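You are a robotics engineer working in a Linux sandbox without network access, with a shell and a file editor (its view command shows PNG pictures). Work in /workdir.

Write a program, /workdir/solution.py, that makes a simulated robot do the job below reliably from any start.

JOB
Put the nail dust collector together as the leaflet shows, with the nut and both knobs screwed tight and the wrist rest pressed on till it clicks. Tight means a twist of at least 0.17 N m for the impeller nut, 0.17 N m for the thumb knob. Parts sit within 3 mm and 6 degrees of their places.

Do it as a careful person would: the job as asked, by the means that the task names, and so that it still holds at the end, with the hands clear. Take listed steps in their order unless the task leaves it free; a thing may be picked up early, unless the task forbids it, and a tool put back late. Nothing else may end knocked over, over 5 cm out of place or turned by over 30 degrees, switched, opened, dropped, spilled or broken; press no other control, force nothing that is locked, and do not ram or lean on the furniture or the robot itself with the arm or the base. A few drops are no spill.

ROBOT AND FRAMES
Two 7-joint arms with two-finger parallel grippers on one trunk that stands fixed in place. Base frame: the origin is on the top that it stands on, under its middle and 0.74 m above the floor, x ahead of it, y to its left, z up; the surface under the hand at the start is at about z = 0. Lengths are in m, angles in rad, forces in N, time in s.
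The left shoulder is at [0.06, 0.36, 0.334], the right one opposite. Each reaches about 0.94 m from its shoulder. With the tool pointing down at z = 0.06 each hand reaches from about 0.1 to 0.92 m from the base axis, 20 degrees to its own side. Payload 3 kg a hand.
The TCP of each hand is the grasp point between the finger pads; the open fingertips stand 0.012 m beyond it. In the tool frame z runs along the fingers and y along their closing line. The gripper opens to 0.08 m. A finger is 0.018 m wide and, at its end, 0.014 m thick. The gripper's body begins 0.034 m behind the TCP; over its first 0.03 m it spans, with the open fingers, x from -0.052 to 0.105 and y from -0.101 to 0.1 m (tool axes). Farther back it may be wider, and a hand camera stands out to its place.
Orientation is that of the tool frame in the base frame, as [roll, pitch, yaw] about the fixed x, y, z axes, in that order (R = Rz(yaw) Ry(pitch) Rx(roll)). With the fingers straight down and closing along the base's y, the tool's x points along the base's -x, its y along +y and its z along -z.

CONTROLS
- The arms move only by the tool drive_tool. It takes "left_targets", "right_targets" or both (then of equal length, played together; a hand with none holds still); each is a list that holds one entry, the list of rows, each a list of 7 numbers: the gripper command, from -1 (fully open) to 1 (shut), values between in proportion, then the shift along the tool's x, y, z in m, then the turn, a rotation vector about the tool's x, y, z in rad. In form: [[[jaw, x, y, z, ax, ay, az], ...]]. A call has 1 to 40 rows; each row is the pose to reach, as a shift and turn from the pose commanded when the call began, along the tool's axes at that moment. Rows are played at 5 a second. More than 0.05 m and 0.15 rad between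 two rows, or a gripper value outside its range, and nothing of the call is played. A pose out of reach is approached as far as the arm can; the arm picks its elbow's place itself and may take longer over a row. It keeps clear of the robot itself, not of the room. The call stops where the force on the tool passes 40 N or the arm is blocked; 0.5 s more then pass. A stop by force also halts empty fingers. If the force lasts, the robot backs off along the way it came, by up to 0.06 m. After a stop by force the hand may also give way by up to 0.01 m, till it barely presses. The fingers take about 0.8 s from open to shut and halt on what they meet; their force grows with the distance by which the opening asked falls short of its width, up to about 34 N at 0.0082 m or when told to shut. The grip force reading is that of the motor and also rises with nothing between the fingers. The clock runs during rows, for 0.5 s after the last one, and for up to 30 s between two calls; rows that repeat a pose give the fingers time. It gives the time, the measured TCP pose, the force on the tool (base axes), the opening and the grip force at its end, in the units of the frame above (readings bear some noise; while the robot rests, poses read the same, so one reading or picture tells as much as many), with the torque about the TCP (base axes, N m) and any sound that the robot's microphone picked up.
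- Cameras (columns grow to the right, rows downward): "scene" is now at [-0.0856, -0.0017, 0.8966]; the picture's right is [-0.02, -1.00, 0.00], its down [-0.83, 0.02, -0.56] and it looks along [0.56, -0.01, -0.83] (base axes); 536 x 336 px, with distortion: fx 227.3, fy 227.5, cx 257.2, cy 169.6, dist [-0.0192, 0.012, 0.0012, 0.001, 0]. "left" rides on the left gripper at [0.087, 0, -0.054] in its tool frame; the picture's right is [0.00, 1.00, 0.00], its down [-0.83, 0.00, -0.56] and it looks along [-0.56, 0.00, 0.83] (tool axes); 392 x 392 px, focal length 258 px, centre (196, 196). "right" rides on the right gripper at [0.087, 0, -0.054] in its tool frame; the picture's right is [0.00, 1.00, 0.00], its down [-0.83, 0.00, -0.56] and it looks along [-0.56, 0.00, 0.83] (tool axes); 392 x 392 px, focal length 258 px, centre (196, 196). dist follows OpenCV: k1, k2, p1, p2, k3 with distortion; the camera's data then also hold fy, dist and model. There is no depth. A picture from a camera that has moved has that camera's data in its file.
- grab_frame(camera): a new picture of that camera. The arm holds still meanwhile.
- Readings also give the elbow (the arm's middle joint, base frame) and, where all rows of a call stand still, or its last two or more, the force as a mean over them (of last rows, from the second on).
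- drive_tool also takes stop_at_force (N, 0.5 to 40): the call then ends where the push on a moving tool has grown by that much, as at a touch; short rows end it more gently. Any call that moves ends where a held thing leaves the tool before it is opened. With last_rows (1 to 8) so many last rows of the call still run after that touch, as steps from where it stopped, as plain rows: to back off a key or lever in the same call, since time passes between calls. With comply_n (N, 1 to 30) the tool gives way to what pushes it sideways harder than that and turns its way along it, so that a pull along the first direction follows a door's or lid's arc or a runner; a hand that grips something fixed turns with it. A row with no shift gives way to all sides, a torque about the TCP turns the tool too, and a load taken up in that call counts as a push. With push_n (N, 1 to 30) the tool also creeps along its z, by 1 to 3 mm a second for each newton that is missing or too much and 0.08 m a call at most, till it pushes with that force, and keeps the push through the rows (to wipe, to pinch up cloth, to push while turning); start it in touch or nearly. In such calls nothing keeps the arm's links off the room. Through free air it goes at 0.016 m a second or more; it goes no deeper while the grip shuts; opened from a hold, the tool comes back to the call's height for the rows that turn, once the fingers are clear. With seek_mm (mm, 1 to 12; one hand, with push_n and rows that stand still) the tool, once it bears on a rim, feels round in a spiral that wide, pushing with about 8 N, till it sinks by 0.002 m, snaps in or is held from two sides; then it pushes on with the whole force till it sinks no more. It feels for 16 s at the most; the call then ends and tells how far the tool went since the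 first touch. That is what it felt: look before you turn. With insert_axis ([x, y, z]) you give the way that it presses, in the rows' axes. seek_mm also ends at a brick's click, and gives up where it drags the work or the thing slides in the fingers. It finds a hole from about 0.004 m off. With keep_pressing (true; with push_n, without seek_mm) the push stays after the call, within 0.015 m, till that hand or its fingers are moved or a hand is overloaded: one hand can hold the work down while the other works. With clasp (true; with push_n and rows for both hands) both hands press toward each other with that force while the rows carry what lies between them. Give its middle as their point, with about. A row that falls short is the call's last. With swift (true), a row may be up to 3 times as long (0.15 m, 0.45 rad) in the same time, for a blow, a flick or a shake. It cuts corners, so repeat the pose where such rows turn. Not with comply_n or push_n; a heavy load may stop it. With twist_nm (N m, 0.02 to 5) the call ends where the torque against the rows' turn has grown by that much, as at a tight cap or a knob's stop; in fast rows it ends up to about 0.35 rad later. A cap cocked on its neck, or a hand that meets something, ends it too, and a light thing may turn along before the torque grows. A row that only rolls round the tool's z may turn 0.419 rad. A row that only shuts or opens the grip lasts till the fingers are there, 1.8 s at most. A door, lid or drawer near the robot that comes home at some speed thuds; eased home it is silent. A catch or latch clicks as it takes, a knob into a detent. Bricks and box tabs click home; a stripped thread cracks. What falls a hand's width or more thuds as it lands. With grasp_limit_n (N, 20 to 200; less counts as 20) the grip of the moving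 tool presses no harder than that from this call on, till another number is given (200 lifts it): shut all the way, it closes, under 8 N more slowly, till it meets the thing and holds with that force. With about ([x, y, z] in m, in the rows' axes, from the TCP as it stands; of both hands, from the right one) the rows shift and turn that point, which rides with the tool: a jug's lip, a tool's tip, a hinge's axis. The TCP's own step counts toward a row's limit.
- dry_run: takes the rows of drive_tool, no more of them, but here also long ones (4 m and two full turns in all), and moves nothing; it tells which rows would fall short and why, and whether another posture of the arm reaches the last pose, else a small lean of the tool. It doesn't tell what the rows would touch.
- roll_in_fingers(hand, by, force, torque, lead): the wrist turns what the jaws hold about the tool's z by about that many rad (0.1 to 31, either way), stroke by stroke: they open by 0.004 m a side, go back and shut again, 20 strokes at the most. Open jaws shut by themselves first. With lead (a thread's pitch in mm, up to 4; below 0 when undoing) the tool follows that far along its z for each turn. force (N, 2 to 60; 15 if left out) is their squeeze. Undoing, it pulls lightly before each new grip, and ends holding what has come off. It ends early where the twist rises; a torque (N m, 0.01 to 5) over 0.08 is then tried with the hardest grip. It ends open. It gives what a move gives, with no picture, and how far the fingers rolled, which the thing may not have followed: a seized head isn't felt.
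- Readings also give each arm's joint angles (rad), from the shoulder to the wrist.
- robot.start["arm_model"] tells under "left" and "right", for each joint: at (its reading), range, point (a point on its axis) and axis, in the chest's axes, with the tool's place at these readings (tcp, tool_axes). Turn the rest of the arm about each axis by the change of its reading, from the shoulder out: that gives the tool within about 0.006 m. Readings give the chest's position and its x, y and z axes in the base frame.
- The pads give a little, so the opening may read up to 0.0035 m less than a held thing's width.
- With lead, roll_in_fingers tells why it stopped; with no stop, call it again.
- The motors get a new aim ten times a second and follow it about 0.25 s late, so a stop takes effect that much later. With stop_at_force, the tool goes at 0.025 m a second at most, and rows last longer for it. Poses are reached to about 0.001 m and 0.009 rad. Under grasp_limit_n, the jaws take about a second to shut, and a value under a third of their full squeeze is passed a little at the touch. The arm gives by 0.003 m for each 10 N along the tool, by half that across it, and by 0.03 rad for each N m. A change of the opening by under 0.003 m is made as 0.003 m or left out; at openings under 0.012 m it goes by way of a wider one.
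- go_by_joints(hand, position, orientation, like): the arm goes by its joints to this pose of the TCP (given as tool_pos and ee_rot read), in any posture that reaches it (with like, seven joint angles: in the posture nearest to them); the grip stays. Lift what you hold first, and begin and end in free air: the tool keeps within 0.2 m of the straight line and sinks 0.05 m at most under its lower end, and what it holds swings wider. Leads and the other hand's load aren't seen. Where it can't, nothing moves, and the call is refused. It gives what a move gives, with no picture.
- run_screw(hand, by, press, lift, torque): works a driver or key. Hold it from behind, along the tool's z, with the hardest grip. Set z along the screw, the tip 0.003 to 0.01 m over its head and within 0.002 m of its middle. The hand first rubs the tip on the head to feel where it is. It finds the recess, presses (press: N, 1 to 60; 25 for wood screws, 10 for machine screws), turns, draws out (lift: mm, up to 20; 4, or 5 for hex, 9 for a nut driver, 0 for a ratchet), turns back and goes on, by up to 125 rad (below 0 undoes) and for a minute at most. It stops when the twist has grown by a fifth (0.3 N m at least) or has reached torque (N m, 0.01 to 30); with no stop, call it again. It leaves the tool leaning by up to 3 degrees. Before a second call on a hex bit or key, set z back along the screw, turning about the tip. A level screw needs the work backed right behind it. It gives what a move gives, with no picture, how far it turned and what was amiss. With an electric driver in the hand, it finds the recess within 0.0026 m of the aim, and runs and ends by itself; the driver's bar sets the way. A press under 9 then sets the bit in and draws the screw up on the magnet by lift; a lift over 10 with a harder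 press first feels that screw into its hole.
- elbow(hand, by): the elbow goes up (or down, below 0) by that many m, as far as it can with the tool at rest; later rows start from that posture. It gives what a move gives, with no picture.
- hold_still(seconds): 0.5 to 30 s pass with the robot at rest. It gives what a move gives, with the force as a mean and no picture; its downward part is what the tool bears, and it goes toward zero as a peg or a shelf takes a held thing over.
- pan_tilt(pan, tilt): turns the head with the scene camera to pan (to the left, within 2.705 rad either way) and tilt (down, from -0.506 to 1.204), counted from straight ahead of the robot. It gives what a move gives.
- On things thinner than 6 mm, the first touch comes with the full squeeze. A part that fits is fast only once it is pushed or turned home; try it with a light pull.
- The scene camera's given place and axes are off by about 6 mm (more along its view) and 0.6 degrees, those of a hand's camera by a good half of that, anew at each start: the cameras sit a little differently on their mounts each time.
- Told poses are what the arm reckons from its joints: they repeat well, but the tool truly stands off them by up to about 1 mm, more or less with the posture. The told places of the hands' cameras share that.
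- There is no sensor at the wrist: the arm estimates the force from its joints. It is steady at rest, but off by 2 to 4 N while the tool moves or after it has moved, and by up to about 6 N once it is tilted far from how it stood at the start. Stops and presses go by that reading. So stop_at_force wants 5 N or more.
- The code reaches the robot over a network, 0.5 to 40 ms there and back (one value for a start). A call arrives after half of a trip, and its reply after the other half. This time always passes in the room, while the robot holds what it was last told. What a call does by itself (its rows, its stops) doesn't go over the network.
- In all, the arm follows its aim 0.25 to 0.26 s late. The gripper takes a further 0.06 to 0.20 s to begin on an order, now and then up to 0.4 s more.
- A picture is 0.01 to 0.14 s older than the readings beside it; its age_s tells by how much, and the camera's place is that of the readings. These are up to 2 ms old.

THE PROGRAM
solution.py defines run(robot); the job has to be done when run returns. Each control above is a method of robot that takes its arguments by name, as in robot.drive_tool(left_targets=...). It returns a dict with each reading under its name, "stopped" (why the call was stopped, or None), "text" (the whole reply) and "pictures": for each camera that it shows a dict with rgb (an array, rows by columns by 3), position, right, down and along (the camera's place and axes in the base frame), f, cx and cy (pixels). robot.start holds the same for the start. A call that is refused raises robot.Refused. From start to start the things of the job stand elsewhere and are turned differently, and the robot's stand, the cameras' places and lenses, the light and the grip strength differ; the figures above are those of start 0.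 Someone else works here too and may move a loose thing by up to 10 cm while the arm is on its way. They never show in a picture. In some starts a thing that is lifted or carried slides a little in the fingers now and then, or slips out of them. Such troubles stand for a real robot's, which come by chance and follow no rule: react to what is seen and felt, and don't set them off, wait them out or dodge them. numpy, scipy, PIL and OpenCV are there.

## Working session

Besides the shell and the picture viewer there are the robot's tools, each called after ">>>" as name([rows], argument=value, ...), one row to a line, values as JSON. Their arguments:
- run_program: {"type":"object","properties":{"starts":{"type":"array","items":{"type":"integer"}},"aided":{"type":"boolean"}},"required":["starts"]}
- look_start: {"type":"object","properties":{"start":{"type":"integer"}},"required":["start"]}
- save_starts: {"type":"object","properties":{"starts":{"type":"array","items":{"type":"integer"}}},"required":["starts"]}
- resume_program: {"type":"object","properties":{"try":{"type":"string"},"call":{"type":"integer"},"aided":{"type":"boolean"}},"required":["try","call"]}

Start 0 reads:
t: 0.0
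left_tool_pos: [0.5745, 0.0835, 0.3447]
left_ee_rot: [-3.141, 0.0, -3.141]
left_ft_force: [0.0, 0.0, 0.0]
left_moment: [0.0, 0.0, 0.0]
left_gripper_width: 0.0799
left_grip_force: 0.1
left_joint angles: [0.436, 0.099, 0.059, 1.911, -0.007, 1.131, 0.497]
left_elbow: [0.161, 0.308, 0.6401]
right_tool_pos: [0.4799, -0.2586, 0.3382]
right_ee_rot: [3.142, 0.0, -3.14]
right_ft_force: [0.0, 0.0, 0.0]
right_moment: [0.0, 0.0, 0.0]
right_gripper_width: 0.0799
right_grip_force: 0.1
right_joint angles: [0.101, -0.356, 0.127, 2.429, 0.051, 1.066, 0.195]
right_elbow: [0.0261, -0.3532, 0.6589]
chest position: [-0.0001, -0.0002, 0.3341]
chest axes: [[1.0, 0.0, 0.0], [0.0, 1.0, 0.0], [0.0, 0.0, 1.0]]
head pan, tilt: [-0.023, 0.976]
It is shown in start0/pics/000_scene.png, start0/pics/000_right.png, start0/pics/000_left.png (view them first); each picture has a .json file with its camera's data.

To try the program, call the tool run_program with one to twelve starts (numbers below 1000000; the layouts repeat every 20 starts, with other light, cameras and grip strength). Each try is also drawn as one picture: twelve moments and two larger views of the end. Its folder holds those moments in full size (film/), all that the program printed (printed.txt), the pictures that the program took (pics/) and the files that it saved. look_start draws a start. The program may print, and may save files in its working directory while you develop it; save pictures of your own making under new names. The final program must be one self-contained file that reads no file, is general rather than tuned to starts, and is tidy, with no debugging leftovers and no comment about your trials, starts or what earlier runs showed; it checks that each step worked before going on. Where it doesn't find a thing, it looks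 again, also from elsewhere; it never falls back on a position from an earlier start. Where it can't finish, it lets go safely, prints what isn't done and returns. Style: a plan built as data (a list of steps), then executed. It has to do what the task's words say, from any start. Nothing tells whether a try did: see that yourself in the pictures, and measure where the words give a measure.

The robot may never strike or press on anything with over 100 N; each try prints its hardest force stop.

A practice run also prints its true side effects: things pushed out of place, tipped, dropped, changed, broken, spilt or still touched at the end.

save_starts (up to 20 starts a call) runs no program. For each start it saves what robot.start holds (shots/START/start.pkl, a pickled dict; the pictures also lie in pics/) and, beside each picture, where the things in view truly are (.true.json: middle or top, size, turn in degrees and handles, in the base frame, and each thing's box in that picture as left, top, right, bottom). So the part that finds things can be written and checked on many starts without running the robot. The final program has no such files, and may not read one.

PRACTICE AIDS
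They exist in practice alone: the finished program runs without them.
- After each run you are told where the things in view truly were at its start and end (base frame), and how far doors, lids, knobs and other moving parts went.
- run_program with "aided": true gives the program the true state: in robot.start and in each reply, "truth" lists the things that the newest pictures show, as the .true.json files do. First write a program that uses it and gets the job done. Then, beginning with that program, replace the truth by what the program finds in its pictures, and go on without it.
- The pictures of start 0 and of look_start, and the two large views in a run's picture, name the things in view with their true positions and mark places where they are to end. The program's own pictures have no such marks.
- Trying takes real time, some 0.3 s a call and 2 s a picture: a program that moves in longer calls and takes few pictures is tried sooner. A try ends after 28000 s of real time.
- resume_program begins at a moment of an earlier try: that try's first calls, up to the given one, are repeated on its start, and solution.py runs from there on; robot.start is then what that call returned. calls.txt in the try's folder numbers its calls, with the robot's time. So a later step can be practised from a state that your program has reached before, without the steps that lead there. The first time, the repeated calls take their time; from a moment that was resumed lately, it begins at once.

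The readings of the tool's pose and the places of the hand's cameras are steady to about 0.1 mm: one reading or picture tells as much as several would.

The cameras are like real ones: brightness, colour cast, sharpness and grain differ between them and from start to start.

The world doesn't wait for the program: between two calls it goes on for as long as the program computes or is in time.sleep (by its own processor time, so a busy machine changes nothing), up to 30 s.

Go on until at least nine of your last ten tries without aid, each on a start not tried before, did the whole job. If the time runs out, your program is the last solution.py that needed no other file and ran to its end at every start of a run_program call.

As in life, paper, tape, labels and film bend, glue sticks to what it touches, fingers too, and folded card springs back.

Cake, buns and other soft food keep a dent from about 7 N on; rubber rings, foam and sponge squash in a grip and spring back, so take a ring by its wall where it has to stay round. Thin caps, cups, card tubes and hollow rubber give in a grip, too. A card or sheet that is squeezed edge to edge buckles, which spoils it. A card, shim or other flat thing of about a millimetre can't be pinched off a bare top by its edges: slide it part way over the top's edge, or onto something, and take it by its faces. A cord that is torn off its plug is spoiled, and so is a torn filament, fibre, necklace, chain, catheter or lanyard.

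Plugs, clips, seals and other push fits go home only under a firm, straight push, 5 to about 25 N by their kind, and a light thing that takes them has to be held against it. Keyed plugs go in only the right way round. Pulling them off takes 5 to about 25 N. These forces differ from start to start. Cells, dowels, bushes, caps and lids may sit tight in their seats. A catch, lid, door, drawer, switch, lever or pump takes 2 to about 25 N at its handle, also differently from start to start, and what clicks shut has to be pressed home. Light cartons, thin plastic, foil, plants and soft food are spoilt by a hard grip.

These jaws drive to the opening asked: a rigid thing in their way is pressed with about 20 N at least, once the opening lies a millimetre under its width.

```bash
cd /workdir && ls -laR . | head -50 && cat start0/pics/*.json; nproc; free -g; python3 -c "import cv2, numpy, scipy; print(cv2.__version__, numpy.__version__, scipy.__version__)"
```

```text
.:
total 16
drwxr-xr-x  4 agent agent 4096 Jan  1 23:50 .
drwxr-xr-x 22 root  root  4096 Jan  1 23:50 ..
drwxr-xr-x  2 agent agent 4096 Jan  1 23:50 pics
drwxr-xr-x  3 agent agent 4096 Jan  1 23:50 start0

./pics:
total 8
drwxr-xr-x 2 agent agent 4096 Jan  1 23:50 .
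drwxr-xr-x 4 agent agent 4096 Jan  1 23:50 ..

./start0:
total 12
drwxr-xr-x 3 agent agent 4096 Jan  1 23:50 .
drwxr-xr-x 4 agent agent 4096 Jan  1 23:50 ..
drwxr-xr-x 2 agent agent 4096 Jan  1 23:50 pics

./start0/pics:
total 696
drwxr-xr-x 2 agent agent   4096 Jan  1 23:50 .
drwxr-xr-x 3 agent agent   4096 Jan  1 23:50 ..
-rw-r--r-- 1 agent agent    196 Jan  1  1970 000_left.json
-rw-r--r-- 1 agent agent 220440 Jan  1  1970 000_left.png
-rw-r--r-- 1 agent agent    196 Jan  1  1970 000_right.json
-rw-r--r-- 1 agent agent 192658 Jan  1  1970 000_right.png
-rw-r--r-- 1 agent agent    277 Jan  1  1970 000_scene.json
-rw-r--r-- 1 agent agent 272027 Jan  1  1970 000_scene.png
{"position": [0.4896, 0.0843, 0.3984], "right": [0.0002, 1.0, -0.0015], "down": [0.8269, 0.0007, 0.5623], "along": [0.5623, -0.0014, -0.8269], "f": 257.7, "cx": 196.0, "cy": 196.0, "age_s": 0.099}{"position": [0.3941, -0.2585, 0.3919], "right": [-0.001, 1.0, -0.0011], "down": [0.8268, 0.0015, 0.5626], "along": [0.5626, -0.0004, -0.8268], "f": 257.7, "cx": 196.0, "cy": 196.0, "age_s": 0.09}{"position": [-0.0856, -0.0017, 0.8966], "right": [-0.0227, -0.9997, 0.0], "down": [-0.8281, 0.0188, -0.5603], "along": [0.5602, -0.0127, -0.8283], "f": 227.3, "cx": 257.2, "cy": 169.6, "fy": 227.5, "dist": [-0.0192, 0.012, 0.0012, 0.001, 0], "model": "radial", "age_s": 0.105}2
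               total        used        free      shared  buff/cache   available
Mem:               3           0           3           0           0           3
Swap:              0           0           0
4.12.0 2.3.5 1.16.1
```

View /workdir/start0/pics/000_scene.png

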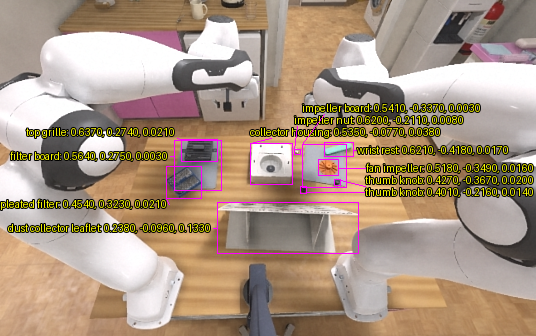

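View /workdir/start0/pics/000_right.png

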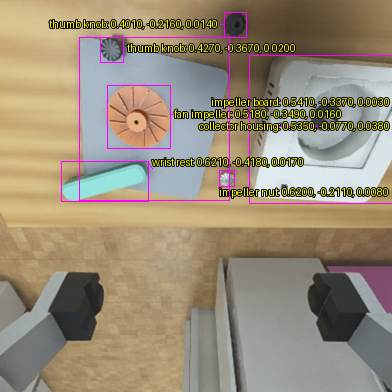

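View /workdir/start0/pics/000_left.png

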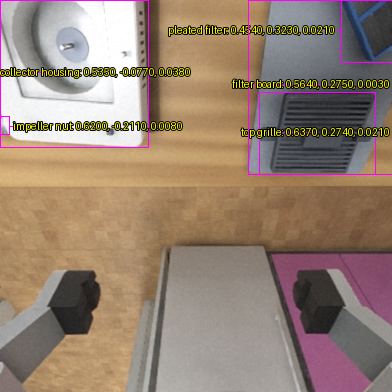

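>>> save_starts(starts=[0,1,2,3,4,5,6,7,8,9,10,11,12,13,14,15,16,17,18,19])

```text
shots/0: start.pkl, pics/000_scene.true.json, pics/000_right.true.json, pics/000_left.true.json
shots/1: start.pkl, pics/000_scene.true.json, pics/000_right.true.json, pics/000_left.true.json
shots/2: start.pkl, pics/000_scene.true.json, pics/000_right.true.json, pics/000_left.true.json
shots/3: start.pkl, pics/000_scene.true.json, pics/000_right.true.json, pics/000_left.true.json
shots/4: start.pkl, pics/000_scene.true.json, pics/000_right.true.json, pics/000_left.true.json
shots/5: start.pkl, pics/000_scene.true.json, pics/000_right.true.json, pics/000_left.true.json
shots/6: start.pkl, pics/000_scene.true.json, pics/000_right.true.json, pics/000_left.true.json
shots/7: start.pkl, pics/000_scene.true.json, pics/000_right.true.json, pics/000_left.true.json
shots/8: start.pkl, pics/000_scene.true.json, pics/000_right.true.json, pics/000_left.true.json
shots/9: start.pkl, pics/000_scene.true.json, pics/000_right.true.json, pics/000_left.true.json
shots/10: start.pkl, pics/000_scene.true.json, pics/000_right.true.json, pics/000_left.true.json
shots/11: start.pkl, pics/000_scene.true.json, pics/000_right.true.json, pics/000_left.true.json
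shots/12: start.pkl, pics/000_scene.true.json, pics/000_right.true.json, pics/000_left.true.json
shots/13: start.pkl, pics/000_scene.true.json, pics/000_right.true.json, pics/000_left.true.json
shots/14: start.pkl, pics/000_scene.true.json, pics/000_right.true.json, pics/000_left.true.json
shots/15: start.pkl, pics/000_scene.true.json, pics/000_right.true.json, pics/000_left.true.json
shots/16: start.pkl, pics/000_scene.true.json, pics/000_right.true.json, pics/000_left.true.json
shots/17: start.pkl, pics/000_scene.true.json, pics/000_right.true.json, pics/000_left.true.json
shots/18: start.pkl, pics/000_scene.true.json, pics/000_right.true.json, pics/000_left.true.json
shots/19: start.pkl, pics/000_scene.true.json, pics/000_right.true.json, pics/000_left.true.json
```

>>> look_start(start=1)

```text
t: 0.0
left_tool_pos: [0.5716, 0.1021, 0.2811]
left_ee_rot: [-3.141, 0.0, 3.141]
left_ft_force: [0.0, 0.0, 0.0]
left_moment: [0.0, 0.0, 0.0]
left_gripper_width: 0.08
left_grip_force: 0.0
left_joint angles: [0.368, 0.126, 0.101, 2.046, -0.016, 0.97, 0.476]
left_elbow: [0.1699, 0.309, 0.6371]
right_tool_pos: [0.4609, -0.3139, 0.3366]
right_ee_rot: [-3.141, 0.002, 3.142]
right_ft_force: [0.0, 0.0, 0.0]
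right_moment: [0.0, 0.0, 0.0]
right_gripper_width: 0.08
right_grip_force: 0.1
right_joint angles: [0.038, -0.445, 0.072, 2.515, 0.035, 1.072, 0.086]
right_elbow: [-0.0018, -0.3572, 0.655]
chest position: [0.0001, -0.0, 0.3339]
chest axes: [[1.0, 0.0, 0.0], [0.0, 1.0, 0.0], [0.0, 0.0, 1.0]]
head pan, tilt: [0.033, 0.941]
pictures: runs/002_start1/pics/000_scene.png, runs/002_start1/pics/000_right.png, runs/002_start1/pics/000_left.png
```

```bash
cd /workdir && cat shots/0/pics/000_scene.true.json; echo; ls -la shots/0/pics; python3 -c "
import pickle
d=pickle.load(open('shots/0/start.pkl','rb'))
for k,v in d.items():
    if k=='pictures':
        for c,p in v.items(): print(c,{a:(b if a!='rgb' else b.shape) for a,b in p.items()})
    else: print(k,repr(v))
"
```

```text
{"time_s": 0.0, "things": [{"name": "collector housing", "centre": [0.535, -0.077, 0.038], "size": [0.184, 0.19, 0.075], "yaw": 86.0, "tilt": 0, "foot_top_z": [0.0, 0.075], "box": [250, 143, 292, 184]}, {"name": "fan impeller", "centre": [0.518, -0.349, 0.016], "size": [0.092, 0.092, 0.02], "yaw": -97.0, "tilt": 0, "foot_top_z": [0.006, 0.026], "box": [318, 159, 338, 175]}, {"name": "pleated filter", "centre": [0.454, 0.323, 0.021], "size": [0.114, 0.114, 0.029], "yaw": -50.0, "tilt": 0, "foot_top_z": [0.006, 0.035], "box": [166, 166, 201, 198]}, {"name": "top grille", "centre": [0.637, 0.274, 0.021], "size": [0.178, 0.127, 0.03], "yaw": 89.0, "tilt": 0, "foot_top_z": [0.006, 0.036], "box": [181, 139, 217, 161]}, {"name": "impeller nut", "centre": [0.62, -0.211, 0.008], "size": [0.025, 0.025, 0.015], "yaw": -149.0, "tilt": 0, "foot_top_z": [0.0, 0.015], "box": [294, 149, 300, 154]}, {"name": "thumb knob", "centre": [0.401, -0.216, 0.014], "size": [0.025, 0.025, 0.027], "yaw": -3.0, "tilt": 180, "foot_top_z":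 [0.0, 0.027], "box": [300, 186, 306, 193]}, {"name": "thumb knob", "centre": [0.427, -0.367, 0.02], "size": [0.025, 0.025, 0.027], "yaw": -9.0, "tilt": 0, "foot_top_z": [0.006, 0.033], "box": [334, 179, 340, 185]}, {"name": "wrist rest", "centre": [0.621, -0.418, 0.017], "size": [0.15, 0.034, 0.022], "yaw": -73.0, "tilt": 0, "foot_top_z": [0.006, 0.028], "box": [324, 142, 353, 156]}, {"name": "impeller board", "centre": [0.541, -0.337, 0.003], "size": [0.2, 0.22, 0.006], "yaw": 78.0, "tilt": 0, "foot_top_z": [0.0, 0.006], "box": [302, 144, 346, 187]}, {"name": "dust collector leaflet", "centre": [0.238, -0.096, 0.133], "size": [0.42, 0.193, 0.265], "yaw": 86.0, "tilt": 0, "foot_top_z": [0.0, 0.265], "box": [217, 202, 358, 253]}, {"name": "filter board", "centre": [0.564, 0.275, 0.003], "size": [0.2, 0.29, 0.006], "yaw": 89.0, "tilt": 0, "foot_top_z": [0.0, 0.006], "box": [174, 140, 221, 190]}]}
total 696
drwxr-xr-x 2 agent agent   4096 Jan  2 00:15 .
drwxr-xr-x 3 agent agent   4096 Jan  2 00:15 ..
-rw-r--r-- 1 agent agent    196 Jan  1  1970 000_left.json
-rw-r--r-- 1 agent agent 224746 Jan  1  1970 000_left.png
-rw-r--r-- 1 agent agent   1743 Jan  1  1970 000_left.true.json
-rw-r--r-- 1 agent agent    196 Jan  1  1970 000_right.json
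-rw-r--r-- 1 agent agent 187894 Jan  1  1970 000_right.png
-rw-r--r-- 1 agent agent   1806 Jan  1  1970 000_right.true.json
-rw-r--r-- 1 agent agent    277 Jan  1  1970 000_scene.json
-rw-r--r-- 1 agent agent 263310 Jan  1  1970 000_scene.png
-rw-r--r-- 1 agent agent   1931 Jan  1  1970 000_scene.true.json
stopped None
text 't: 0.0\nleft_tool_pos: [0.5745, 0.0835, 0.3447]\nleft_ee_rot: [-3.141, 0.0, -3.141]\nleft_ft_force: [0.0, 0.0, 0.0]\nleft_moment: [0.0, 0.0, 0.0]\nleft_gripper_width: 0.0799\nleft_grip_force: 0.1\nleft_joint angles: [0.436, 0.099, 0.059, 1.911, -0.007, 1.131, 0.497]\nleft_elbow: [0.161, 0.308, 0.6401]\nright_tool_pos: [0.4799, -0.2586, 0.3382]\nright_ee_rot: [3.142, 0.0, -3.14]\nright_ft_force: [0.0, 0.0, 0.0]\nright_moment: [0.0, 0.0, 0.0]\nright_gripper_width: 0.0799\nright_grip_force: 0.1\nright_joint angles: [0.101, -0.356, 0.127, 2.429, 0.051, 1.066, 0.195]\nright_elbow: [0.0261, -0.3532, 0.6589]\nchest position: [-0.0001, -0.0002, 0.3341]\nchest axes: [[1.0, 0.0, 0.0], [0.0, 1.0, 0.0], [0.0, 0.0, 1.0]]\nhead pan, tilt: [-0.023, 0.976]'
t 0.0
left_tool_pos [0.5745, 0.0835, 0.3447]
left_ee_rot [-3.141, 0.0, -3.141]
left_ft_force [0.0, 0.0, 0.0]
left_moment [0.0, 0.0, 0.0]
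left_gripper_width 0.0799
left_grip_force 0.1
left_joint angles [0.436, 0.099, 0.059, 1.911, -0.007, 1.131, 0.497]
left_elbow [0.161, 0.308, 0.6401]
right_tool_pos [0.4799, -0.2586, 0.3382]
right_ee_rot [3.142, 0.0, -3.14]
right_ft_force [0.0, 0.0, 0.0]
right_moment [0.0, 0.0, 0.0]
right_gripper_width 0.0799
right_grip_force 0.1
right_joint angles [0.101, -0.356, 0.127, 2.429, 0.051, 1.066, 0.195]
right_elbow [0.0261, -0.3532, 0.6589]
chest position [-0.0001, -0.0002, 0.3341]
chest axes [[1.0, 0.0, 0.0], [0.0, 1.0, 0.0], [0.0, 0.0, 1.0]]
head pan, tilt [-0.023, 0.976]
scene {'position': array([-0.0856, -0.0017,  0.8966]), 'right': array([-0.0227, -0.9997,  0.    ]), 'down': array([-0.8281,  0.0188, -0.5603]), 'along': array([ 0.5602, -0.0127, -0.8283]), 'f': 227.3, 'cx': 257.2, 'cy': 169.6, 'fy': 227.5, 'dist': array([-0.0192,  0.012 ,  0.0012,  0.001 ,  0.    ]), 'model': 'radial', 'age_s': 0.105, 'rgb': (336, 536, 3)}
right {'position': array([ 0.3941, -0.2585,  0.3919]), 'right': array([-0.001 ,  1.    , -0.0011]), 'down': array([0.8268, 0.0015, 0.5626]), 'along': array([ 5.626e-01, -4.000e-04, -8.268e-01]), 'f': 257.7, 'cx': 196.0, 'cy': 196.0, 'age_s': 0.09, 'rgb': (392, 392, 3)}
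left {'position': array([0.4896, 0.0843, 0.3984]), 'right': array([ 2.0e-04,  1.0e+00, -1.5e-03]), 'down': array([8.269e-01, 7.000e-04, 5.623e-01]), 'along': array([ 0.5623, -0.0014, -0.8269]), 'f': 257.7, 'cx': 196.0, 'cy': 196.0, 'age_s': 0.099, 'rgb': (392, 392, 3)}
arm_model {'left': {'at': [0.43651, 0.09896, 0.05864, 1.91131, -0.00628, 1.13115, 0.49724], 'range': [[-2.86234, 2.86234], [-1.72788, 1.72788], [-2.86234, 2.86234], [0.10472, 3.03687], [-2.86234, 2.86234], [-0.57596, 3.12414], [-3.64774, 2.07694]], 'point': [[0.06, 0.36, 0.0], [0.06, 0.36, 0.0], [0.0883, 0.3468, 0.3145], [0.1605, 0.3078, 0.3064], [0.497, 0.1256, 0.2177], [0.497, 0.1256, 0.2177], [0.5744, 0.0836, 0.1107]], 'axis': [[0.0, 0.0, -1.0], [0.4227, 0.9063, 0.0], [-0.0895, 0.0418, -0.9951], [0.4748, 0.8801, -0.0058], [-0.7953, 0.4319, 0.4253], [0.4772, 0.8788, -0.0001], [-0.0003, 0.0002, 1.0]], 'slides': [False, False, False, False, False, False, False], 'tcp': [0.5744, 0.0836, 0.0107], 'tool_axes': [[-1.0, 0.0002, -0.0003], [0.0002, 1.0, -0.0002], [0.0003, -0.0002, -1.0]]}, 'right': {'at': [0.10105, -0.35657, 0.12689, 2.42967, 0.05044, 1.0664, 0.19478], 'range': [[-2.86234, 2.86234], [-1.72788, 1.72788], [-2.86234, 2.86234], [0.10472, 3.03687], [-2.86234, 2.86234], [-0.57596, 3.12414], [-3.64774, 2.07694]], 'point': [[0.06, -0.36, 0.0], [0.06, -0.36, 0.0], [-0.0497, -0.3711, 0.2962], [0.0255, -0.353, 0.3247], [0.3935, -0.2758, 0.2113], [0.3935, -0.2758, 0.2113], [0.4798, -0.2587, 0.1043]], 'axis': [[0.0, 0.0, 1.0], [-0.1008, 0.9949, 0.0], [-0.3473, -0.0352, 0.9371], [-0.2181, 0.9749, -0.0442], [0.8587, 0.1702, -0.4833], [-0.1944, 0.9809, 0.0], [-0.0001, 0.0, -1.0]], 'slides': [False, False, False, False, False, False, False], 'tcp': [0.4798, -0.2587, 0.0043], 'tool_axes': [[-1.0, -0.0009, 0.0001],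 [-0.0009, 1.0, 0.0], [-0.0001, 0.0, -1.0]]}}
```

View /workdir/runs/002_start1/pics/000_scene.png

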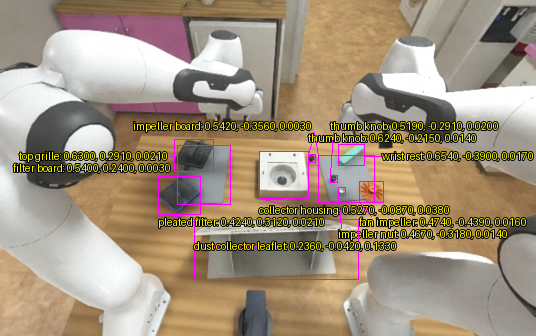

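```bash
cd /workdir && python3 -c "
import json
for s in range(20):
    d=json.load(open(f'shots/{s}/pics/000_scene.true.json'))
    print('start',s)
    for t in d['things']:
        print('   %-24s'%t['name'],t['centre'],t['size'],t['yaw'],t['tilt'],t['foot_top_z'], {k:v for k,v in t.items() if k not in ('name','centre','size','yaw','tilt','foot_top_z','box')} or '')
"
python3 -c "
import cv2,numpy as np
for b in range(2):
    ims=[cv2.resize(cv2.imread(f'/workdir/shots/{s}/pics/000_scene.png')[110:300,130:410],None,fx=2,fy=2,interpolation=cv2.INTER_CUBIC) for s in range(b*10,b*10+10)]
    ims+= [np.zeros_like(ims[0])]*2
    cv2.imwrite(f'/workdir/pics/m{b}.png',np.vstack([np.hstack(ims[i*3:i*3+3]) for i in range(4)]))
"
```

```text
start 0
   collector housing        [0.535, -0.077, 0.038] [0.184, 0.19, 0.075] 86.0 0 [0.0, 0.075] 
   fan impeller             [0.518, -0.349, 0.016] [0.092, 0.092, 0.02] -97.0 0 [0.006, 0.026] 
   pleated filter           [0.454, 0.323, 0.021] [0.114, 0.114, 0.029] -50.0 0 [0.006, 0.035] 
   top grille               [0.637, 0.274, 0.021] [0.178, 0.127, 0.03] 89.0 0 [0.006, 0.036] 
   impeller nut             [0.62, -0.211, 0.008] [0.025, 0.025, 0.015] -149.0 0 [0.0, 0.015] 
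   thumb knob               [0.401, -0.216, 0.014] [0.025, 0.025, 0.027] -3.0 180 [0.0, 0.027] 
   thumb knob               [0.427, -0.367, 0.02] [0.025, 0.025, 0.027] -9.0 0 [0.006, 0.033] 
   wrist rest               [0.621, -0.418, 0.017] [0.15, 0.034, 0.022] -73.0 0 [0.006, 0.028] 
   impeller board           [0.541, -0.337, 0.003] [0.2, 0.22, 0.006] 78.0 0 [0.0, 0.006] 
   dust collector leaflet   [0.238, -0.096, 0.133] [0.42, 0.193, 0.265] 86.0 0 [0.0, 0.265] 
   filter board             [0.564, 0.275, 0.003] [0.2, 0.29, 0.006] 89.0 0 [0.0, 0.006] 
start 1
   collector housing        [0.527, -0.087, 0.038] [0.184, 0.19, 0.075] 91.0 0 [0.0, 0.075] 
   fan impeller             [0.474, -0.439, 0.016] [0.092, 0.092, 0.02] -37.0 0 [0.006, 0.026] 
   pleated filter           [0.424, 0.312, 0.021] [0.114, 0.114, 0.029] 52.0 0 [0.006, 0.035] 
   top grille               [0.63, 0.291, 0.021] [0.178, 0.127, 0.03] 166.0 0 [0.006, 0.036] 
   impeller nut             [0.467, -0.318, 0.014] [0.025, 0.025, 0.015] 93.0 0 [0.006, 0.021] 
   thumb knob               [0.624, -0.215, 0.014] [0.025, 0.025, 0.027] 159.0 0 [0.0, 0.027] 
   thumb knob               [0.519, -0.291, 0.02] [0.025, 0.025, 0.027] -103.0 0 [0.006, 0.033] 
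   wrist rest               [0.654, -0.39, 0.017] [0.15, 0.034, 0.022] 132.0 0 [0.006, 0.028] 
   filter board             [0.54, 0.24, 0.003] [0.2, 0.29, 0.006] 90.0 0 [0.0, 0.006] 
   impeller board           [0.542, -0.356, 0.003] [0.2, 0.22, 0.006] 97.0 0 [0.0, 0.006] 
   dust collector leaflet   [0.236, -0.042, 0.133] [0.42, 0.193, 0.265] 95.0 0 [0.0, 0.265] 
start 2
   collector housing        [0.555, -0.058, 0.038] [0.184, 0.19, 0.075] 96.0 0 [0.0, 0.075] 
   fan impeller             [0.502, -0.362, 0.016] [0.092, 0.092, 0.02] -180.0 0 [0.006, 0.026] 
   pleated filter           [0.439, 0.339, 0.021] [0.114, 0.114, 0.029] -25.0 0 [0.006, 0.035] 
   top grille               [0.596, 0.28, 0.021] [0.178, 0.127, 0.03] 87.0 0 [0.006, 0.036] 
   impeller nut             [0.426, -0.22, 0.014] [0.025, 0.025, 0.015] -126.0 0 [0.006, 0.021] 
   thumb knob               [0.596, -0.395, 0.02] [0.025, 0.025, 0.027] 160.0 0 [0.006, 0.033] 
   thumb knob               [0.421, -0.369, 0.02] [0.025, 0.025, 0.027] 44.0 0 [0.006, 0.033] 
   wrist rest               [0.64, -0.259, 0.016] [0.15, 0.034, 0.022] -71.0 7 [0.0, 0.032] 
   impeller board           [0.513, -0.311, 0.003] [0.2, 0.22, 0.006] 83.0 0 [0.0, 0.006] 
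   filter board             [0.523, 0.285, 0.003] [0.2, 0.29, 0.006] 87.0 0 [0.0, 0.006] 
   dust collector leaflet   [0.252, -0.117, 0.133] [0.42, 0.193, 0.265] 82.0 0 [0.0, 0.265] 
start 3
   collector housing        [0.49, -0.156, 0.038] [0.184, 0.19, 0.075] 85.0 0 [0.0, 0.075] 
   fan impeller             [0.513, -0.399, 0.016] [0.092, 0.092, 0.02] 102.0 0 [0.006, 0.026] 
   pleated filter           [0.465, 0.22, 0.021] [0.114, 0.114, 0.029] 10.0 0 [0.006, 0.035] 
   top grille               [0.616, 0.143, 0.021] [0.178, 0.127, 0.03] 88.0 0 [0.006, 0.036] 
   impeller nut             [0.446, -0.301, 0.011] [0.025, 0.025, 0.015] 74.0 34 [-0.003, 0.026] 
   thumb knob               [0.643, -0.538, 0.014] [0.025, 0.025, 0.027] -11.0 0 [0.0, 0.027] 
   thumb knob               [0.559, -0.269, 0.014] [0.025, 0.025, 0.027] 130.0 180 [0.0, 0.027] 
   wrist rest               [0.63, -0.418, 0.017] [0.15, 0.034, 0.022] -107.0 0 [0.006, 0.028] 
   filter board             [0.543, 0.146, 0.003] [0.2, 0.29, 0.006] 88.0 0 [0.0, 0.006] 
   impeller board           [0.529, -0.411, 0.003] [0.2, 0.22, 0.006] 86.0 0 [0.0, 0.006] 
   dust collector leaflet   [0.247, -0.147, 0.133] [0.42, 0.193, 0.265] 91.0 0 [0.0, 0.265] 
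start 4
   collector housing        [0.509, -0.025, 0.038] [0.184, 0.19, 0.075] 87.0 0 [0.0, 0.075] 
   fan impeller             [0.384, -0.314, 0.016] [0.092, 0.092, 0.02] 118.0 0 [0.006, 0.026] 
   pleated filter           [0.395, 0.378, 0.021] [0.114, 0.114, 0.029] -107.0 0 [0.006, 0.035] 
   top grille               [0.577, 0.345, 0.021] [0.178, 0.127, 0.03] 94.0 0 [0.006, 0.036] 
   impeller nut             [0.535, -0.363, 0.014] [0.025, 0.025, 0.015] 61.0 0 [0.006, 0.021] 
   thumb knob               [0.485, -0.386, 0.014] [0.025, 0.025, 0.027] 17.0 0 [0.0, 0.027] 
   thumb knob               [0.532, -0.186, 0.02] [0.025, 0.025, 0.027] 144.0 0 [0.006, 0.033] 
   wrist rest               [0.597, -0.257, 0.017] [0.15, 0.034, 0.022] -109.0 0 [0.006, 0.028] 
   impeller board           [0.496, -0.268, 0.003] [0.2, 0.22, 0.006] 79.0 0 [0.0, 0.006] 
   filter board             [0.504, 0.339, 0.003] [0.2, 0.29, 0.006] 94.0 0 [0.0, 0.006] 
start 5
   collector housing        [0.479, -0.078, 0.038] [0.184, 0.19, 0.075] 87.0 0 [0.0, 0.075] 
   fan impeller             [0.446, -0.335, 0.016] [0.092, 0.092, 0.02] 100.0 0 [0.006, 0.026] 
   pleated filter           [0.47, 0.269, 0.021] [0.114, 0.114, 0.029] 90.0 0 [0.006, 0.035] 
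   top grille               [0.643, 0.358, 0.02] [0.178, 0.127, 0.03] -170.0 3 [-0.001, 0.041] 
   impeller nut             [0.427, -0.236, 0.011] [0.025, 0.025, 0.015] -51.0 32 [-0.004, 0.026] 
   thumb knob               [0.511, -0.185, 0.014] [0.025, 0.025, 0.027] -140.0 180 [0.0, 0.027] 
   thumb knob               [0.62, -0.205, 0.014] [0.025, 0.025, 0.027] 7.0 0 [0.0, 0.027] 
   wrist rest               [0.571, -0.424, 0.017] [0.15, 0.034, 0.022] 109.0 0 [0.006, 0.028] 
   filter board             [0.548, 0.27, 0.003] [0.2, 0.29, 0.006] 90.0 0 [0.0, 0.006] 
   impeller board           [0.524, -0.349, 0.003] [0.2, 0.22, 0.006] 81.0 0 [0.0, 0.006] 
   dust collector leaflet   [0.248, -0.005, 0.133] [0.42, 0.193, 0.265] 90.0 0 [0.0, 0.265] 
start 6
   collector housing        [0.56, -0.159, 0.038] [0.184, 0.19, 0.075] 91.0 0 [0.0, 0.075] 
   fan impeller             [0.448, -0.462, 0.016] [0.092, 0.092, 0.02] 25.0 0 [0.006, 0.026] 
   pleated filter           [0.434, 0.252, 0.021] [0.114, 0.114, 0.029] -68.0 0 [0.006, 0.035] 
   top grille               [0.654, 0.255, 0.02] [0.178, 0.127, 0.03] -150.0 3 [-0.001, 0.041] 
   impeller nut             [0.442, -0.301, 0.01] [0.025, 0.025, 0.015] 51.0 29 [-0.004, 0.025] 
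   thumb knob               [0.568, -0.481, 0.02] [0.025, 0.025, 0.027] 149.0 0 [0.006, 0.033] 
   thumb knob               [0.515, -0.308, 0.02] [0.025, 0.025, 0.027] -105.0 0 [0.006, 0.033] 
   wrist rest               [0.662, -0.443, 0.016] [0.15, 0.034, 0.022] -114.0 8 [0.0, 0.032] 
   filter board             [0.545, 0.187, 0.003] [0.2, 0.29, 0.006] 85.0 0 [0.0, 0.006] 
   impeller board           [0.547, -0.406, 0.003] [0.2, 0.22, 0.006] 83.0 0 [0.0, 0.006] 
start 7
   collector housing        [0.518, -0.111, 0.038] [0.184, 0.19, 0.075] 86.0 0 [0.0, 0.075] 
   fan impeller             [0.46, -0.48, 0.016] [0.092, 0.092, 0.02] -90.0 0 [0.006, 0.026] 
   pleated filter           [0.428, 0.306, 0.021] [0.114, 0.114, 0.029] 44.0 0 [0.006, 0.035] 
   top grille               [0.562, 0.213, 0.021] [0.178, 0.127, 0.03] 74.0 0 [0.006, 0.036] 
   impeller nut             [0.375, -0.302, 0.012] [0.025, 0.025, 0.015] 135.0 40 [-0.005, 0.028] 
   thumb knob               [0.382, -0.37, 0.02] [0.025, 0.025, 0.027] -155.0 0 [0.006, 0.033] 
   thumb knob               [0.609, -0.253, 0.014] [0.025, 0.025, 0.027] 8.0 0 [0.0, 0.027] 
   wrist rest               [0.596, -0.375, 0.017] [0.15, 0.034, 0.022] -14.0 5 [0.0, 0.034] 
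   filter board             [0.492, 0.234, 0.003] [0.2, 0.29, 0.006] 74.0 0 [0.0, 0.006] 
   impeller board           [0.486, -0.391, 0.003] [0.2, 0.22, 0.006] 99.0 0 [0.0, 0.006] 
   dust collector leaflet   [0.188, -0.044, 0.133] [0.42, 0.193, 0.265] 90.0 0 [0.0, 0.265] 
start 8
   collector housing        [0.428, -0.071, 0.038] [0.184, 0.19, 0.075] 102.0 0 [0.0, 0.075] 
   fan impeller             [0.346, -0.369, 0.016] [0.092, 0.092, 0.02] 6.0 0 [0.006, 0.026] 
   pleated filter           [0.372, 0.356, 0.021] [0.114, 0.114, 0.029] -56.0 0 [0.006, 0.035] 
   top grille               [0.521, 0.246, 0.021] [0.178, 0.127, 0.03] 85.0 0 [0.006, 0.036] 
   impeller nut             [0.39, -0.223, 0.014] [0.025, 0.025, 0.015] 166.0 0 [0.006, 0.021] 
   thumb knob               [0.535, -0.18, 0.014] [0.025, 0.025, 0.027] -137.0 180 [0.0, 0.027] 
   thumb knob               [0.456, -0.341, 0.02] [0.025, 0.025, 0.027] 111.0 0 [0.006, 0.033] 
   wrist rest               [0.502, -0.35, 0.017] [0.15, 0.034, 0.022] 82.0 0 [0.006, 0.028] 
   filter board             [0.448, 0.252, 0.003] [0.2, 0.29, 0.006] 85.0 0 [0.0, 0.006] 
   impeller board           [0.418, -0.323, 0.003] [0.2, 0.22, 0.006] 82.0 0 [0.0, 0.006] 
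start 9
   collector housing        [0.503, -0.013, 0.038] [0.184, 0.19, 0.075] 98.0 0 [0.0, 0.075] 
   fan impeller             [0.401, -0.301, 0.016] [0.092, 0.092, 0.02] 147.0 0 [0.006, 0.026] 
   pleated filter           [0.382, 0.39, 0.021] [0.114, 0.114, 0.029] -144.0 0 [0.006, 0.035] 
   top grille               [0.547, 0.312, 0.021] [0.178, 0.127, 0.03] 94.0 0 [0.006, 0.036] 
   impeller nut             [0.54, -0.339, 0.014] [0.025, 0.025, 0.015] -74.0 0 [0.006, 0.021] 
   thumb knob               [0.477, -0.15, 0.014] [0.025, 0.025, 0.027] 85.0 0 [0.0, 0.027] 
   thumb knob               [0.39, -0.152, 0.014] [0.025, 0.025, 0.027] 177.0 0 [0.0, 0.027] 
   wrist rest               [0.591, -0.235, 0.017] [0.15, 0.034, 0.022] 76.0 0 [0.006, 0.028] 
   impeller board           [0.484, -0.279, 0.003] [0.2, 0.22, 0.006] 89.0 0 [0.0, 0.006] 
   filter board             [0.474, 0.306, 0.003] [0.2, 0.29, 0.006] 94.0 0 [0.0, 0.006] 
   dust collector leaflet   [0.188, -0.068, 0.133] [0.42, 0.193, 0.265] 96.0 0 [0.0, 0.265] 
start 10
   collector housing        [0.453, 0.034, 0.038] [0.184, 0.19, 0.075] 78.0 0 [0.0, 0.075] 
   fan impeller             [0.321, -0.321, 0.016] [0.092, 0.092, 0.02] -60.0 7 [0.0, 0.032] 
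   pleated filter           [0.356, 0.405, 0.021] [0.114, 0.114, 0.029] -81.0 0 [0.006, 0.035] 
   top grille               [0.521, 0.43, 0.021] [0.178, 0.127, 0.03] -91.0 0 [0.006, 0.036] 
   impeller nut             [0.529, -0.179, 0.014] [0.025, 0.025, 0.015] 171.0 0 [0.006, 0.021] 
   thumb knob               [0.425, -0.115, 0.014] [0.025, 0.025, 0.027] 118.0 0 [0.0, 0.027] 
   thumb knob               [0.33, -0.134, 0.014] [0.025, 0.025, 0.027] -122.0 0 [0.0, 0.027] 
   wrist rest               [0.501, -0.333, 0.017] [0.15, 0.034, 0.022] 113.0 0 [0.006, 0.028] 
   filter board             [0.451, 0.355, 0.003] [0.2, 0.29, 0.006] 91.0 0 [0.0, 0.006] 
   impeller board           [0.442, -0.238, 0.003] [0.2, 0.22, 0.006] 82.0 0 [0.0, 0.006] 
start 11
   collector housing        [0.46, 0.01, 0.038] [0.184, 0.19, 0.075] 90.0 0 [0.0, 0.075] 
   fan impeller             [0.459, -0.387, 0.016] [0.092, 0.092, 0.02] 125.0 0 [0.006, 0.026] 
   pleated filter           [0.416, 0.301, 0.021] [0.114, 0.114, 0.029] 95.0 0 [0.006, 0.035] 
   top grille               [0.581, 0.377, 0.02] [0.178, 0.127, 0.03] 9.0 3 [-0.001, 0.042] 
   impeller nut             [0.508, -0.262, 0.014] [0.025, 0.025, 0.015] -57.0 0 [0.006, 0.021] 
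   thumb knob               [0.498, -0.209, 0.02] [0.025, 0.025, 0.027] -31.0 0 [0.006, 0.033] 
   thumb knob               [0.589, -0.243, 0.02] [0.025, 0.025, 0.027] 119.0 0 [0.006, 0.033] 
   wrist rest               [0.398, -0.216, 0.016] [0.15, 0.034, 0.022] 119.0 8 [0.0, 0.032] 
   impeller board           [0.533, -0.289, 0.003] [0.2, 0.22, 0.006] 101.0 0 [0.0, 0.006] 
   filter board             [0.494, 0.307, 0.003] [0.2, 0.29, 0.006] 95.0 0 [0.0, 0.006] 
start 12
   collector housing        [0.455, 0.004, 0.038] [0.184, 0.19, 0.075] 88.0 0 [0.0, 0.075] 
   fan impeller             [0.378, -0.171, 0.016] [0.092, 0.092, 0.02] 77.0 0 [0.006, 0.026] 
   pleated filter           [0.425, 0.307, 0.021] [0.114, 0.114, 0.029] 92.0 0 [0.006, 0.035] 
   top grille               [0.576, 0.312, 0.021] [0.178, 0.127, 0.03] 92.0 0 [0.006, 0.036] 
   thumb knob               [0.495, -0.229, 0.02] [0.025, 0.025, 0.027] -97.0 0 [0.006, 0.033] 
   thumb knob               [0.567, -0.102, 0.012] [0.025, 0.025, 0.027] -43.0 90 [-0.003, 0.027] 
   wrist rest               [0.556, -0.298, 0.017] [0.15, 0.034, 0.022] -77.0 0 [0.006, 0.028] 
   filter board             [0.503, 0.31, 0.003] [0.2, 0.29, 0.006] 92.0 0 [0.0, 0.006] 
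   impeller board           [0.467, -0.24, 0.003] [0.2, 0.22, 0.006] 78.0 0 [0.0, 0.006] 
   dust collector leaflet   [0.209, 0.037, 0.133] [0.42, 0.193, 0.265] 90.0 0 [0.0, 0.265] 
start 13
   collector housing        [0.495, -0.155, 0.038] [0.184, 0.19, 0.075] 98.0 0 [0.0, 0.075] 
   fan impeller             [0.429, -0.498, 0.015] [0.092, 0.092, 0.02] 5.0 7 [-0.001, 0.032] 
   pleated filter           [0.451, 0.259, 0.021] [0.114, 0.114, 0.029] 76.0 0 [0.006, 0.035] 
   top grille               [0.604, 0.154, 0.021] [0.178, 0.127, 0.03] 82.0 0 [0.006, 0.036] 
   impeller nut             [0.488, -0.353, 0.014] [0.025, 0.025, 0.015] 105.0 0 [0.006, 0.021] 
   thumb knob               [0.556, -0.539, 0.014] [0.025, 0.025, 0.027] 147.0 0 [0.0, 0.027] 
   thumb knob               [0.652, -0.302, 0.014] [0.025, 0.025, 0.027] 151.0 0 [0.0, 0.027] 
   wrist rest               [0.606, -0.399, 0.017] [0.15, 0.034, 0.022] 49.0 0 [0.006, 0.028] 
   impeller board           [0.528, -0.401, 0.003] [0.2, 0.22, 0.006] 84.0 0 [0.0, 0.006] 
   filter board             [0.531, 0.163, 0.003] [0.2, 0.29, 0.006] 82.0 0 [0.0, 0.006] 
   dust collector leaflet   [0.249, -0.167, 0.133] [0.42, 0.193, 0.265] 86.0 0 [0.0, 0.265] 
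start 14
   collector housing        [0.538, -0.067, 0.038] [0.184, 0.19, 0.075] 84.0 0 [0.0, 0.075] 
   fan impeller             [0.526, -0.44, 0.016] [0.092, 0.092, 0.02] -152.0 7 [-0.002, 0.034] 
   pleated filter           [0.462, 0.287, 0.021] [0.114, 0.114, 0.029] 85.0 0 [0.006, 0.035] 
   top grille               [0.612, 0.273, 0.021] [0.178, 0.127, 0.03] 85.0 0 [0.006, 0.036] 
   impeller nut             [0.476, -0.283, 0.014] [0.025, 0.025, 0.015] -134.0 0 [0.006, 0.021] 
   thumb knob               [0.567, -0.202, 0.014] [0.025, 0.025, 0.027] 160.0 0 [0.0, 0.027] 
   thumb knob               [0.471, -0.211, 0.014] [0.025, 0.025, 0.027] 169.0 0 [0.0, 0.027] 
   wrist rest               [0.617, -0.349, 0.017] [0.15, 0.034, 0.022] 92.0 0 [0.006, 0.028] 
   impeller board           [0.529, -0.337, 0.003] [0.2, 0.22, 0.006] 92.0 0 [0.0, 0.006] 
   filter board             [0.539, 0.28, 0.003] [0.2, 0.29, 0.006] 85.0 0 [0.0, 0.006] 
   dust collector leaflet   [0.242, 0.051, 0.133] [0.42, 0.193, 0.265] 99.0 0 [0.0, 0.265] 
start 15
   collector housing        [0.528, -0.164, 0.038] [0.184, 0.19, 0.075] 82.0 0 [0.0, 0.075] 
   fan impeller             [0.43, -0.494, 0.016] [0.092, 0.092, 0.02] 11.0 0 [0.006, 0.026] 
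   pleated filter           [0.494, 0.169, 0.021] [0.114, 0.114, 0.029] 92.0 0 [0.006, 0.035] 
   top grille               [0.645, 0.173, 0.021] [0.178, 0.127, 0.03] 92.0 0 [0.006, 0.036] 
   impeller nut             [0.647, -0.511, 0.008] [0.025, 0.025, 0.015] -177.0 0 [0.0, 0.015] 
   thumb knob               [0.538, -0.412, 0.02] [0.025, 0.025, 0.027] -110.0 0 [0.006, 0.033] 
   thumb knob               [0.599, -0.524, 0.02] [0.025, 0.025, 0.027] 2.0 0 [0.006, 0.033] 
   wrist rest               [0.614, -0.374, 0.016] [0.15, 0.034, 0.022] 112.0 9 [0.0, 0.033] 
   filter board             [0.572, 0.171, 0.003] [0.2, 0.29, 0.006] 92.0 0 [0.0, 0.006] 
   impeller board           [0.504, -0.434, 0.003] [0.2, 0.22, 0.006] 95.0 0 [0.0, 0.006] 
   dust collector leaflet   [0.263, -0.102, 0.133] [0.42, 0.193, 0.265] 92.0 0 [0.0, 0.265] 
start 16
   collector housing        [0.549, 0.041, 0.038] [0.184, 0.19, 0.075] 97.0 0 [0.0, 0.075] 
   fan impeller             [0.498, -0.338, 0.015] [0.092, 0.092, 0.02] -108.0 6 [-0.001, 0.031] 
   pleated filter           [0.463, 0.346, 0.021] [0.114, 0.114, 0.029] 90.0 0 [0.006, 0.035] 
   top grille               [0.658, 0.423, 0.02] [0.178, 0.127, 0.03] 27.0 3 [-0.001, 0.04] 
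   impeller nut             [0.472, -0.142, 0.014] [0.025, 0.025, 0.015] -170.0 0 [0.006, 0.021] 
   thumb knob               [0.643, -0.102, 0.014] [0.025, 0.025, 0.027] 168.0 0 [0.0, 0.027] 
   thumb knob               [0.585, -0.298, 0.02] [0.025, 0.025, 0.027] -158.0 0 [0.006, 0.033] 
   wrist rest               [0.61, -0.224, 0.017] [0.15, 0.034, 0.022] -8.0 0 [0.006, 0.028] 
   impeller board           [0.548, -0.228, 0.003] [0.2, 0.22, 0.006] 89.0 0 [0.0, 0.006] 
   filter board             [0.541, 0.346, 0.003] [0.2, 0.29, 0.006] 90.0 0 [0.0, 0.006] 
   dust collector leaflet   [0.233, -0.005, 0.133] [0.42, 0.193, 0.265] 79.0 0 [0.0, 0.265] 
start 17
   collector housing        [0.46, 0.01, 0.038] [0.184, 0.19, 0.075] 90.0 0 [0.0, 0.075] 
   fan impeller             [0.496, -0.383, 0.016] [0.092, 0.092, 0.02] -94.0 0 [0.006, 0.026] 
   pleated filter           [0.434, 0.306, 0.021] [0.114, 0.114, 0.029] 100.0 0 [0.006, 0.035] 
   top grille               [0.583, 0.332, 0.021] [0.178, 0.127, 0.03] 100.0 0 [0.006, 0.036] 
   impeller nut             [0.597, -0.341, 0.012] [0.025, 0.025, 0.015] 136.0 34 [-0.004, 0.028] 
   thumb knob               [0.448, -0.139, 0.014] [0.025, 0.025, 0.027] -164.0 180 [0.0, 0.027] 
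   thumb knob               [0.514, -0.277, 0.02] [0.025, 0.025, 0.027] 91.0 0 [0.006, 0.033] 
   wrist rest               [0.58, -0.16, 0.011] [0.15, 0.034, 0.022] -36.0 0 [0.0, 0.022] 
   impeller board           [0.481, -0.295, 0.003] [0.2, 0.22, 0.006] 91.0 0 [0.0, 0.006] 
   filter board             [0.511, 0.32, 0.003] [0.2, 0.29, 0.006] 100.0 0 [0.0, 0.006] 
start 18
   collector housing        [0.48, -0.109, 0.038] [0.184, 0.19, 0.075] 85.0 0 [0.0, 0.075] 
   fan impeller             [0.474, -0.472, 0.016] [0.092, 0.092, 0.02] 61.0 0 [0.006, 0.026] 
   pleated filter           [0.458, 0.296, 0.021] [0.114, 0.114, 0.029] -163.0 0 [0.006, 0.035] 
   top grille               [0.638, 0.221, 0.021] [0.178, 0.127, 0.03] 87.0 0 [0.006, 0.036] 
   impeller nut             [0.572, -0.361, 0.014] [0.025, 0.025, 0.015] -157.0 0 [0.006, 0.021] 
   thumb knob               [0.605, -0.285, 0.02] [0.025, 0.025, 0.027] -159.0 0 [0.006, 0.033] 
   thumb knob               [0.525, -0.251, 0.014] [0.025, 0.025, 0.027] -122.0 0 [0.0, 0.027] 
   wrist rest               [0.627, -0.485, 0.016] [0.15, 0.034, 0.022] 52.0 5 [0.0, 0.033] 
   impeller board           [0.549, -0.387, 0.003] [0.2, 0.22, 0.006] 98.0 0 [0.0, 0.006] 
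   filter board             [0.565, 0.225, 0.003] [0.2, 0.29, 0.006] 87.0 0 [0.0, 0.006] 
start 19
   collector housing        [0.453, -0.017, 0.038] [0.184, 0.19, 0.075] 77.0 0 [0.0, 0.075] 
   fan impeller             [0.423, -0.347, 0.016] [0.092, 0.092, 0.02] -179.0 0 [0.006, 0.026] 
   pleated filter           [0.429, 0.391, 0.021] [0.114, 0.114, 0.029] 9.0 0 [0.006, 0.035] 
   top grille               [0.584, 0.311, 0.021] [0.178, 0.127, 0.03] 82.0 0 [0.006, 0.036] 
   impeller nut             [0.402, -0.258, 0.012] [0.025, 0.025, 0.015] -178.0 37 [-0.002, 0.026] 
   thumb knob               [0.432, -0.135, 0.014] [0.025, 0.025, 0.027] 104.0 180 [0.0, 0.027] 
   thumb knob               [0.502, -0.381, 0.02] [0.025, 0.025, 0.027] 169.0 0 [0.006, 0.033] 
   wrist rest               [0.536, -0.246, 0.017] [0.15, 0.034, 0.022] -91.0 0 [0.006, 0.028] 
   impeller board           [0.52, -0.283, 0.003] [0.2, 0.22, 0.006] 96.0 0 [0.0, 0.006] 
   filter board             [0.512, 0.321, 0.003] [0.2, 0.29, 0.006] 82.0 0 [0.0, 0.006] 
   dust collector leaflet   [0.192, 0.044, 0.133] [0.42, 0.193, 0.265] 81.0 0 [0.0, 0.265] 
```

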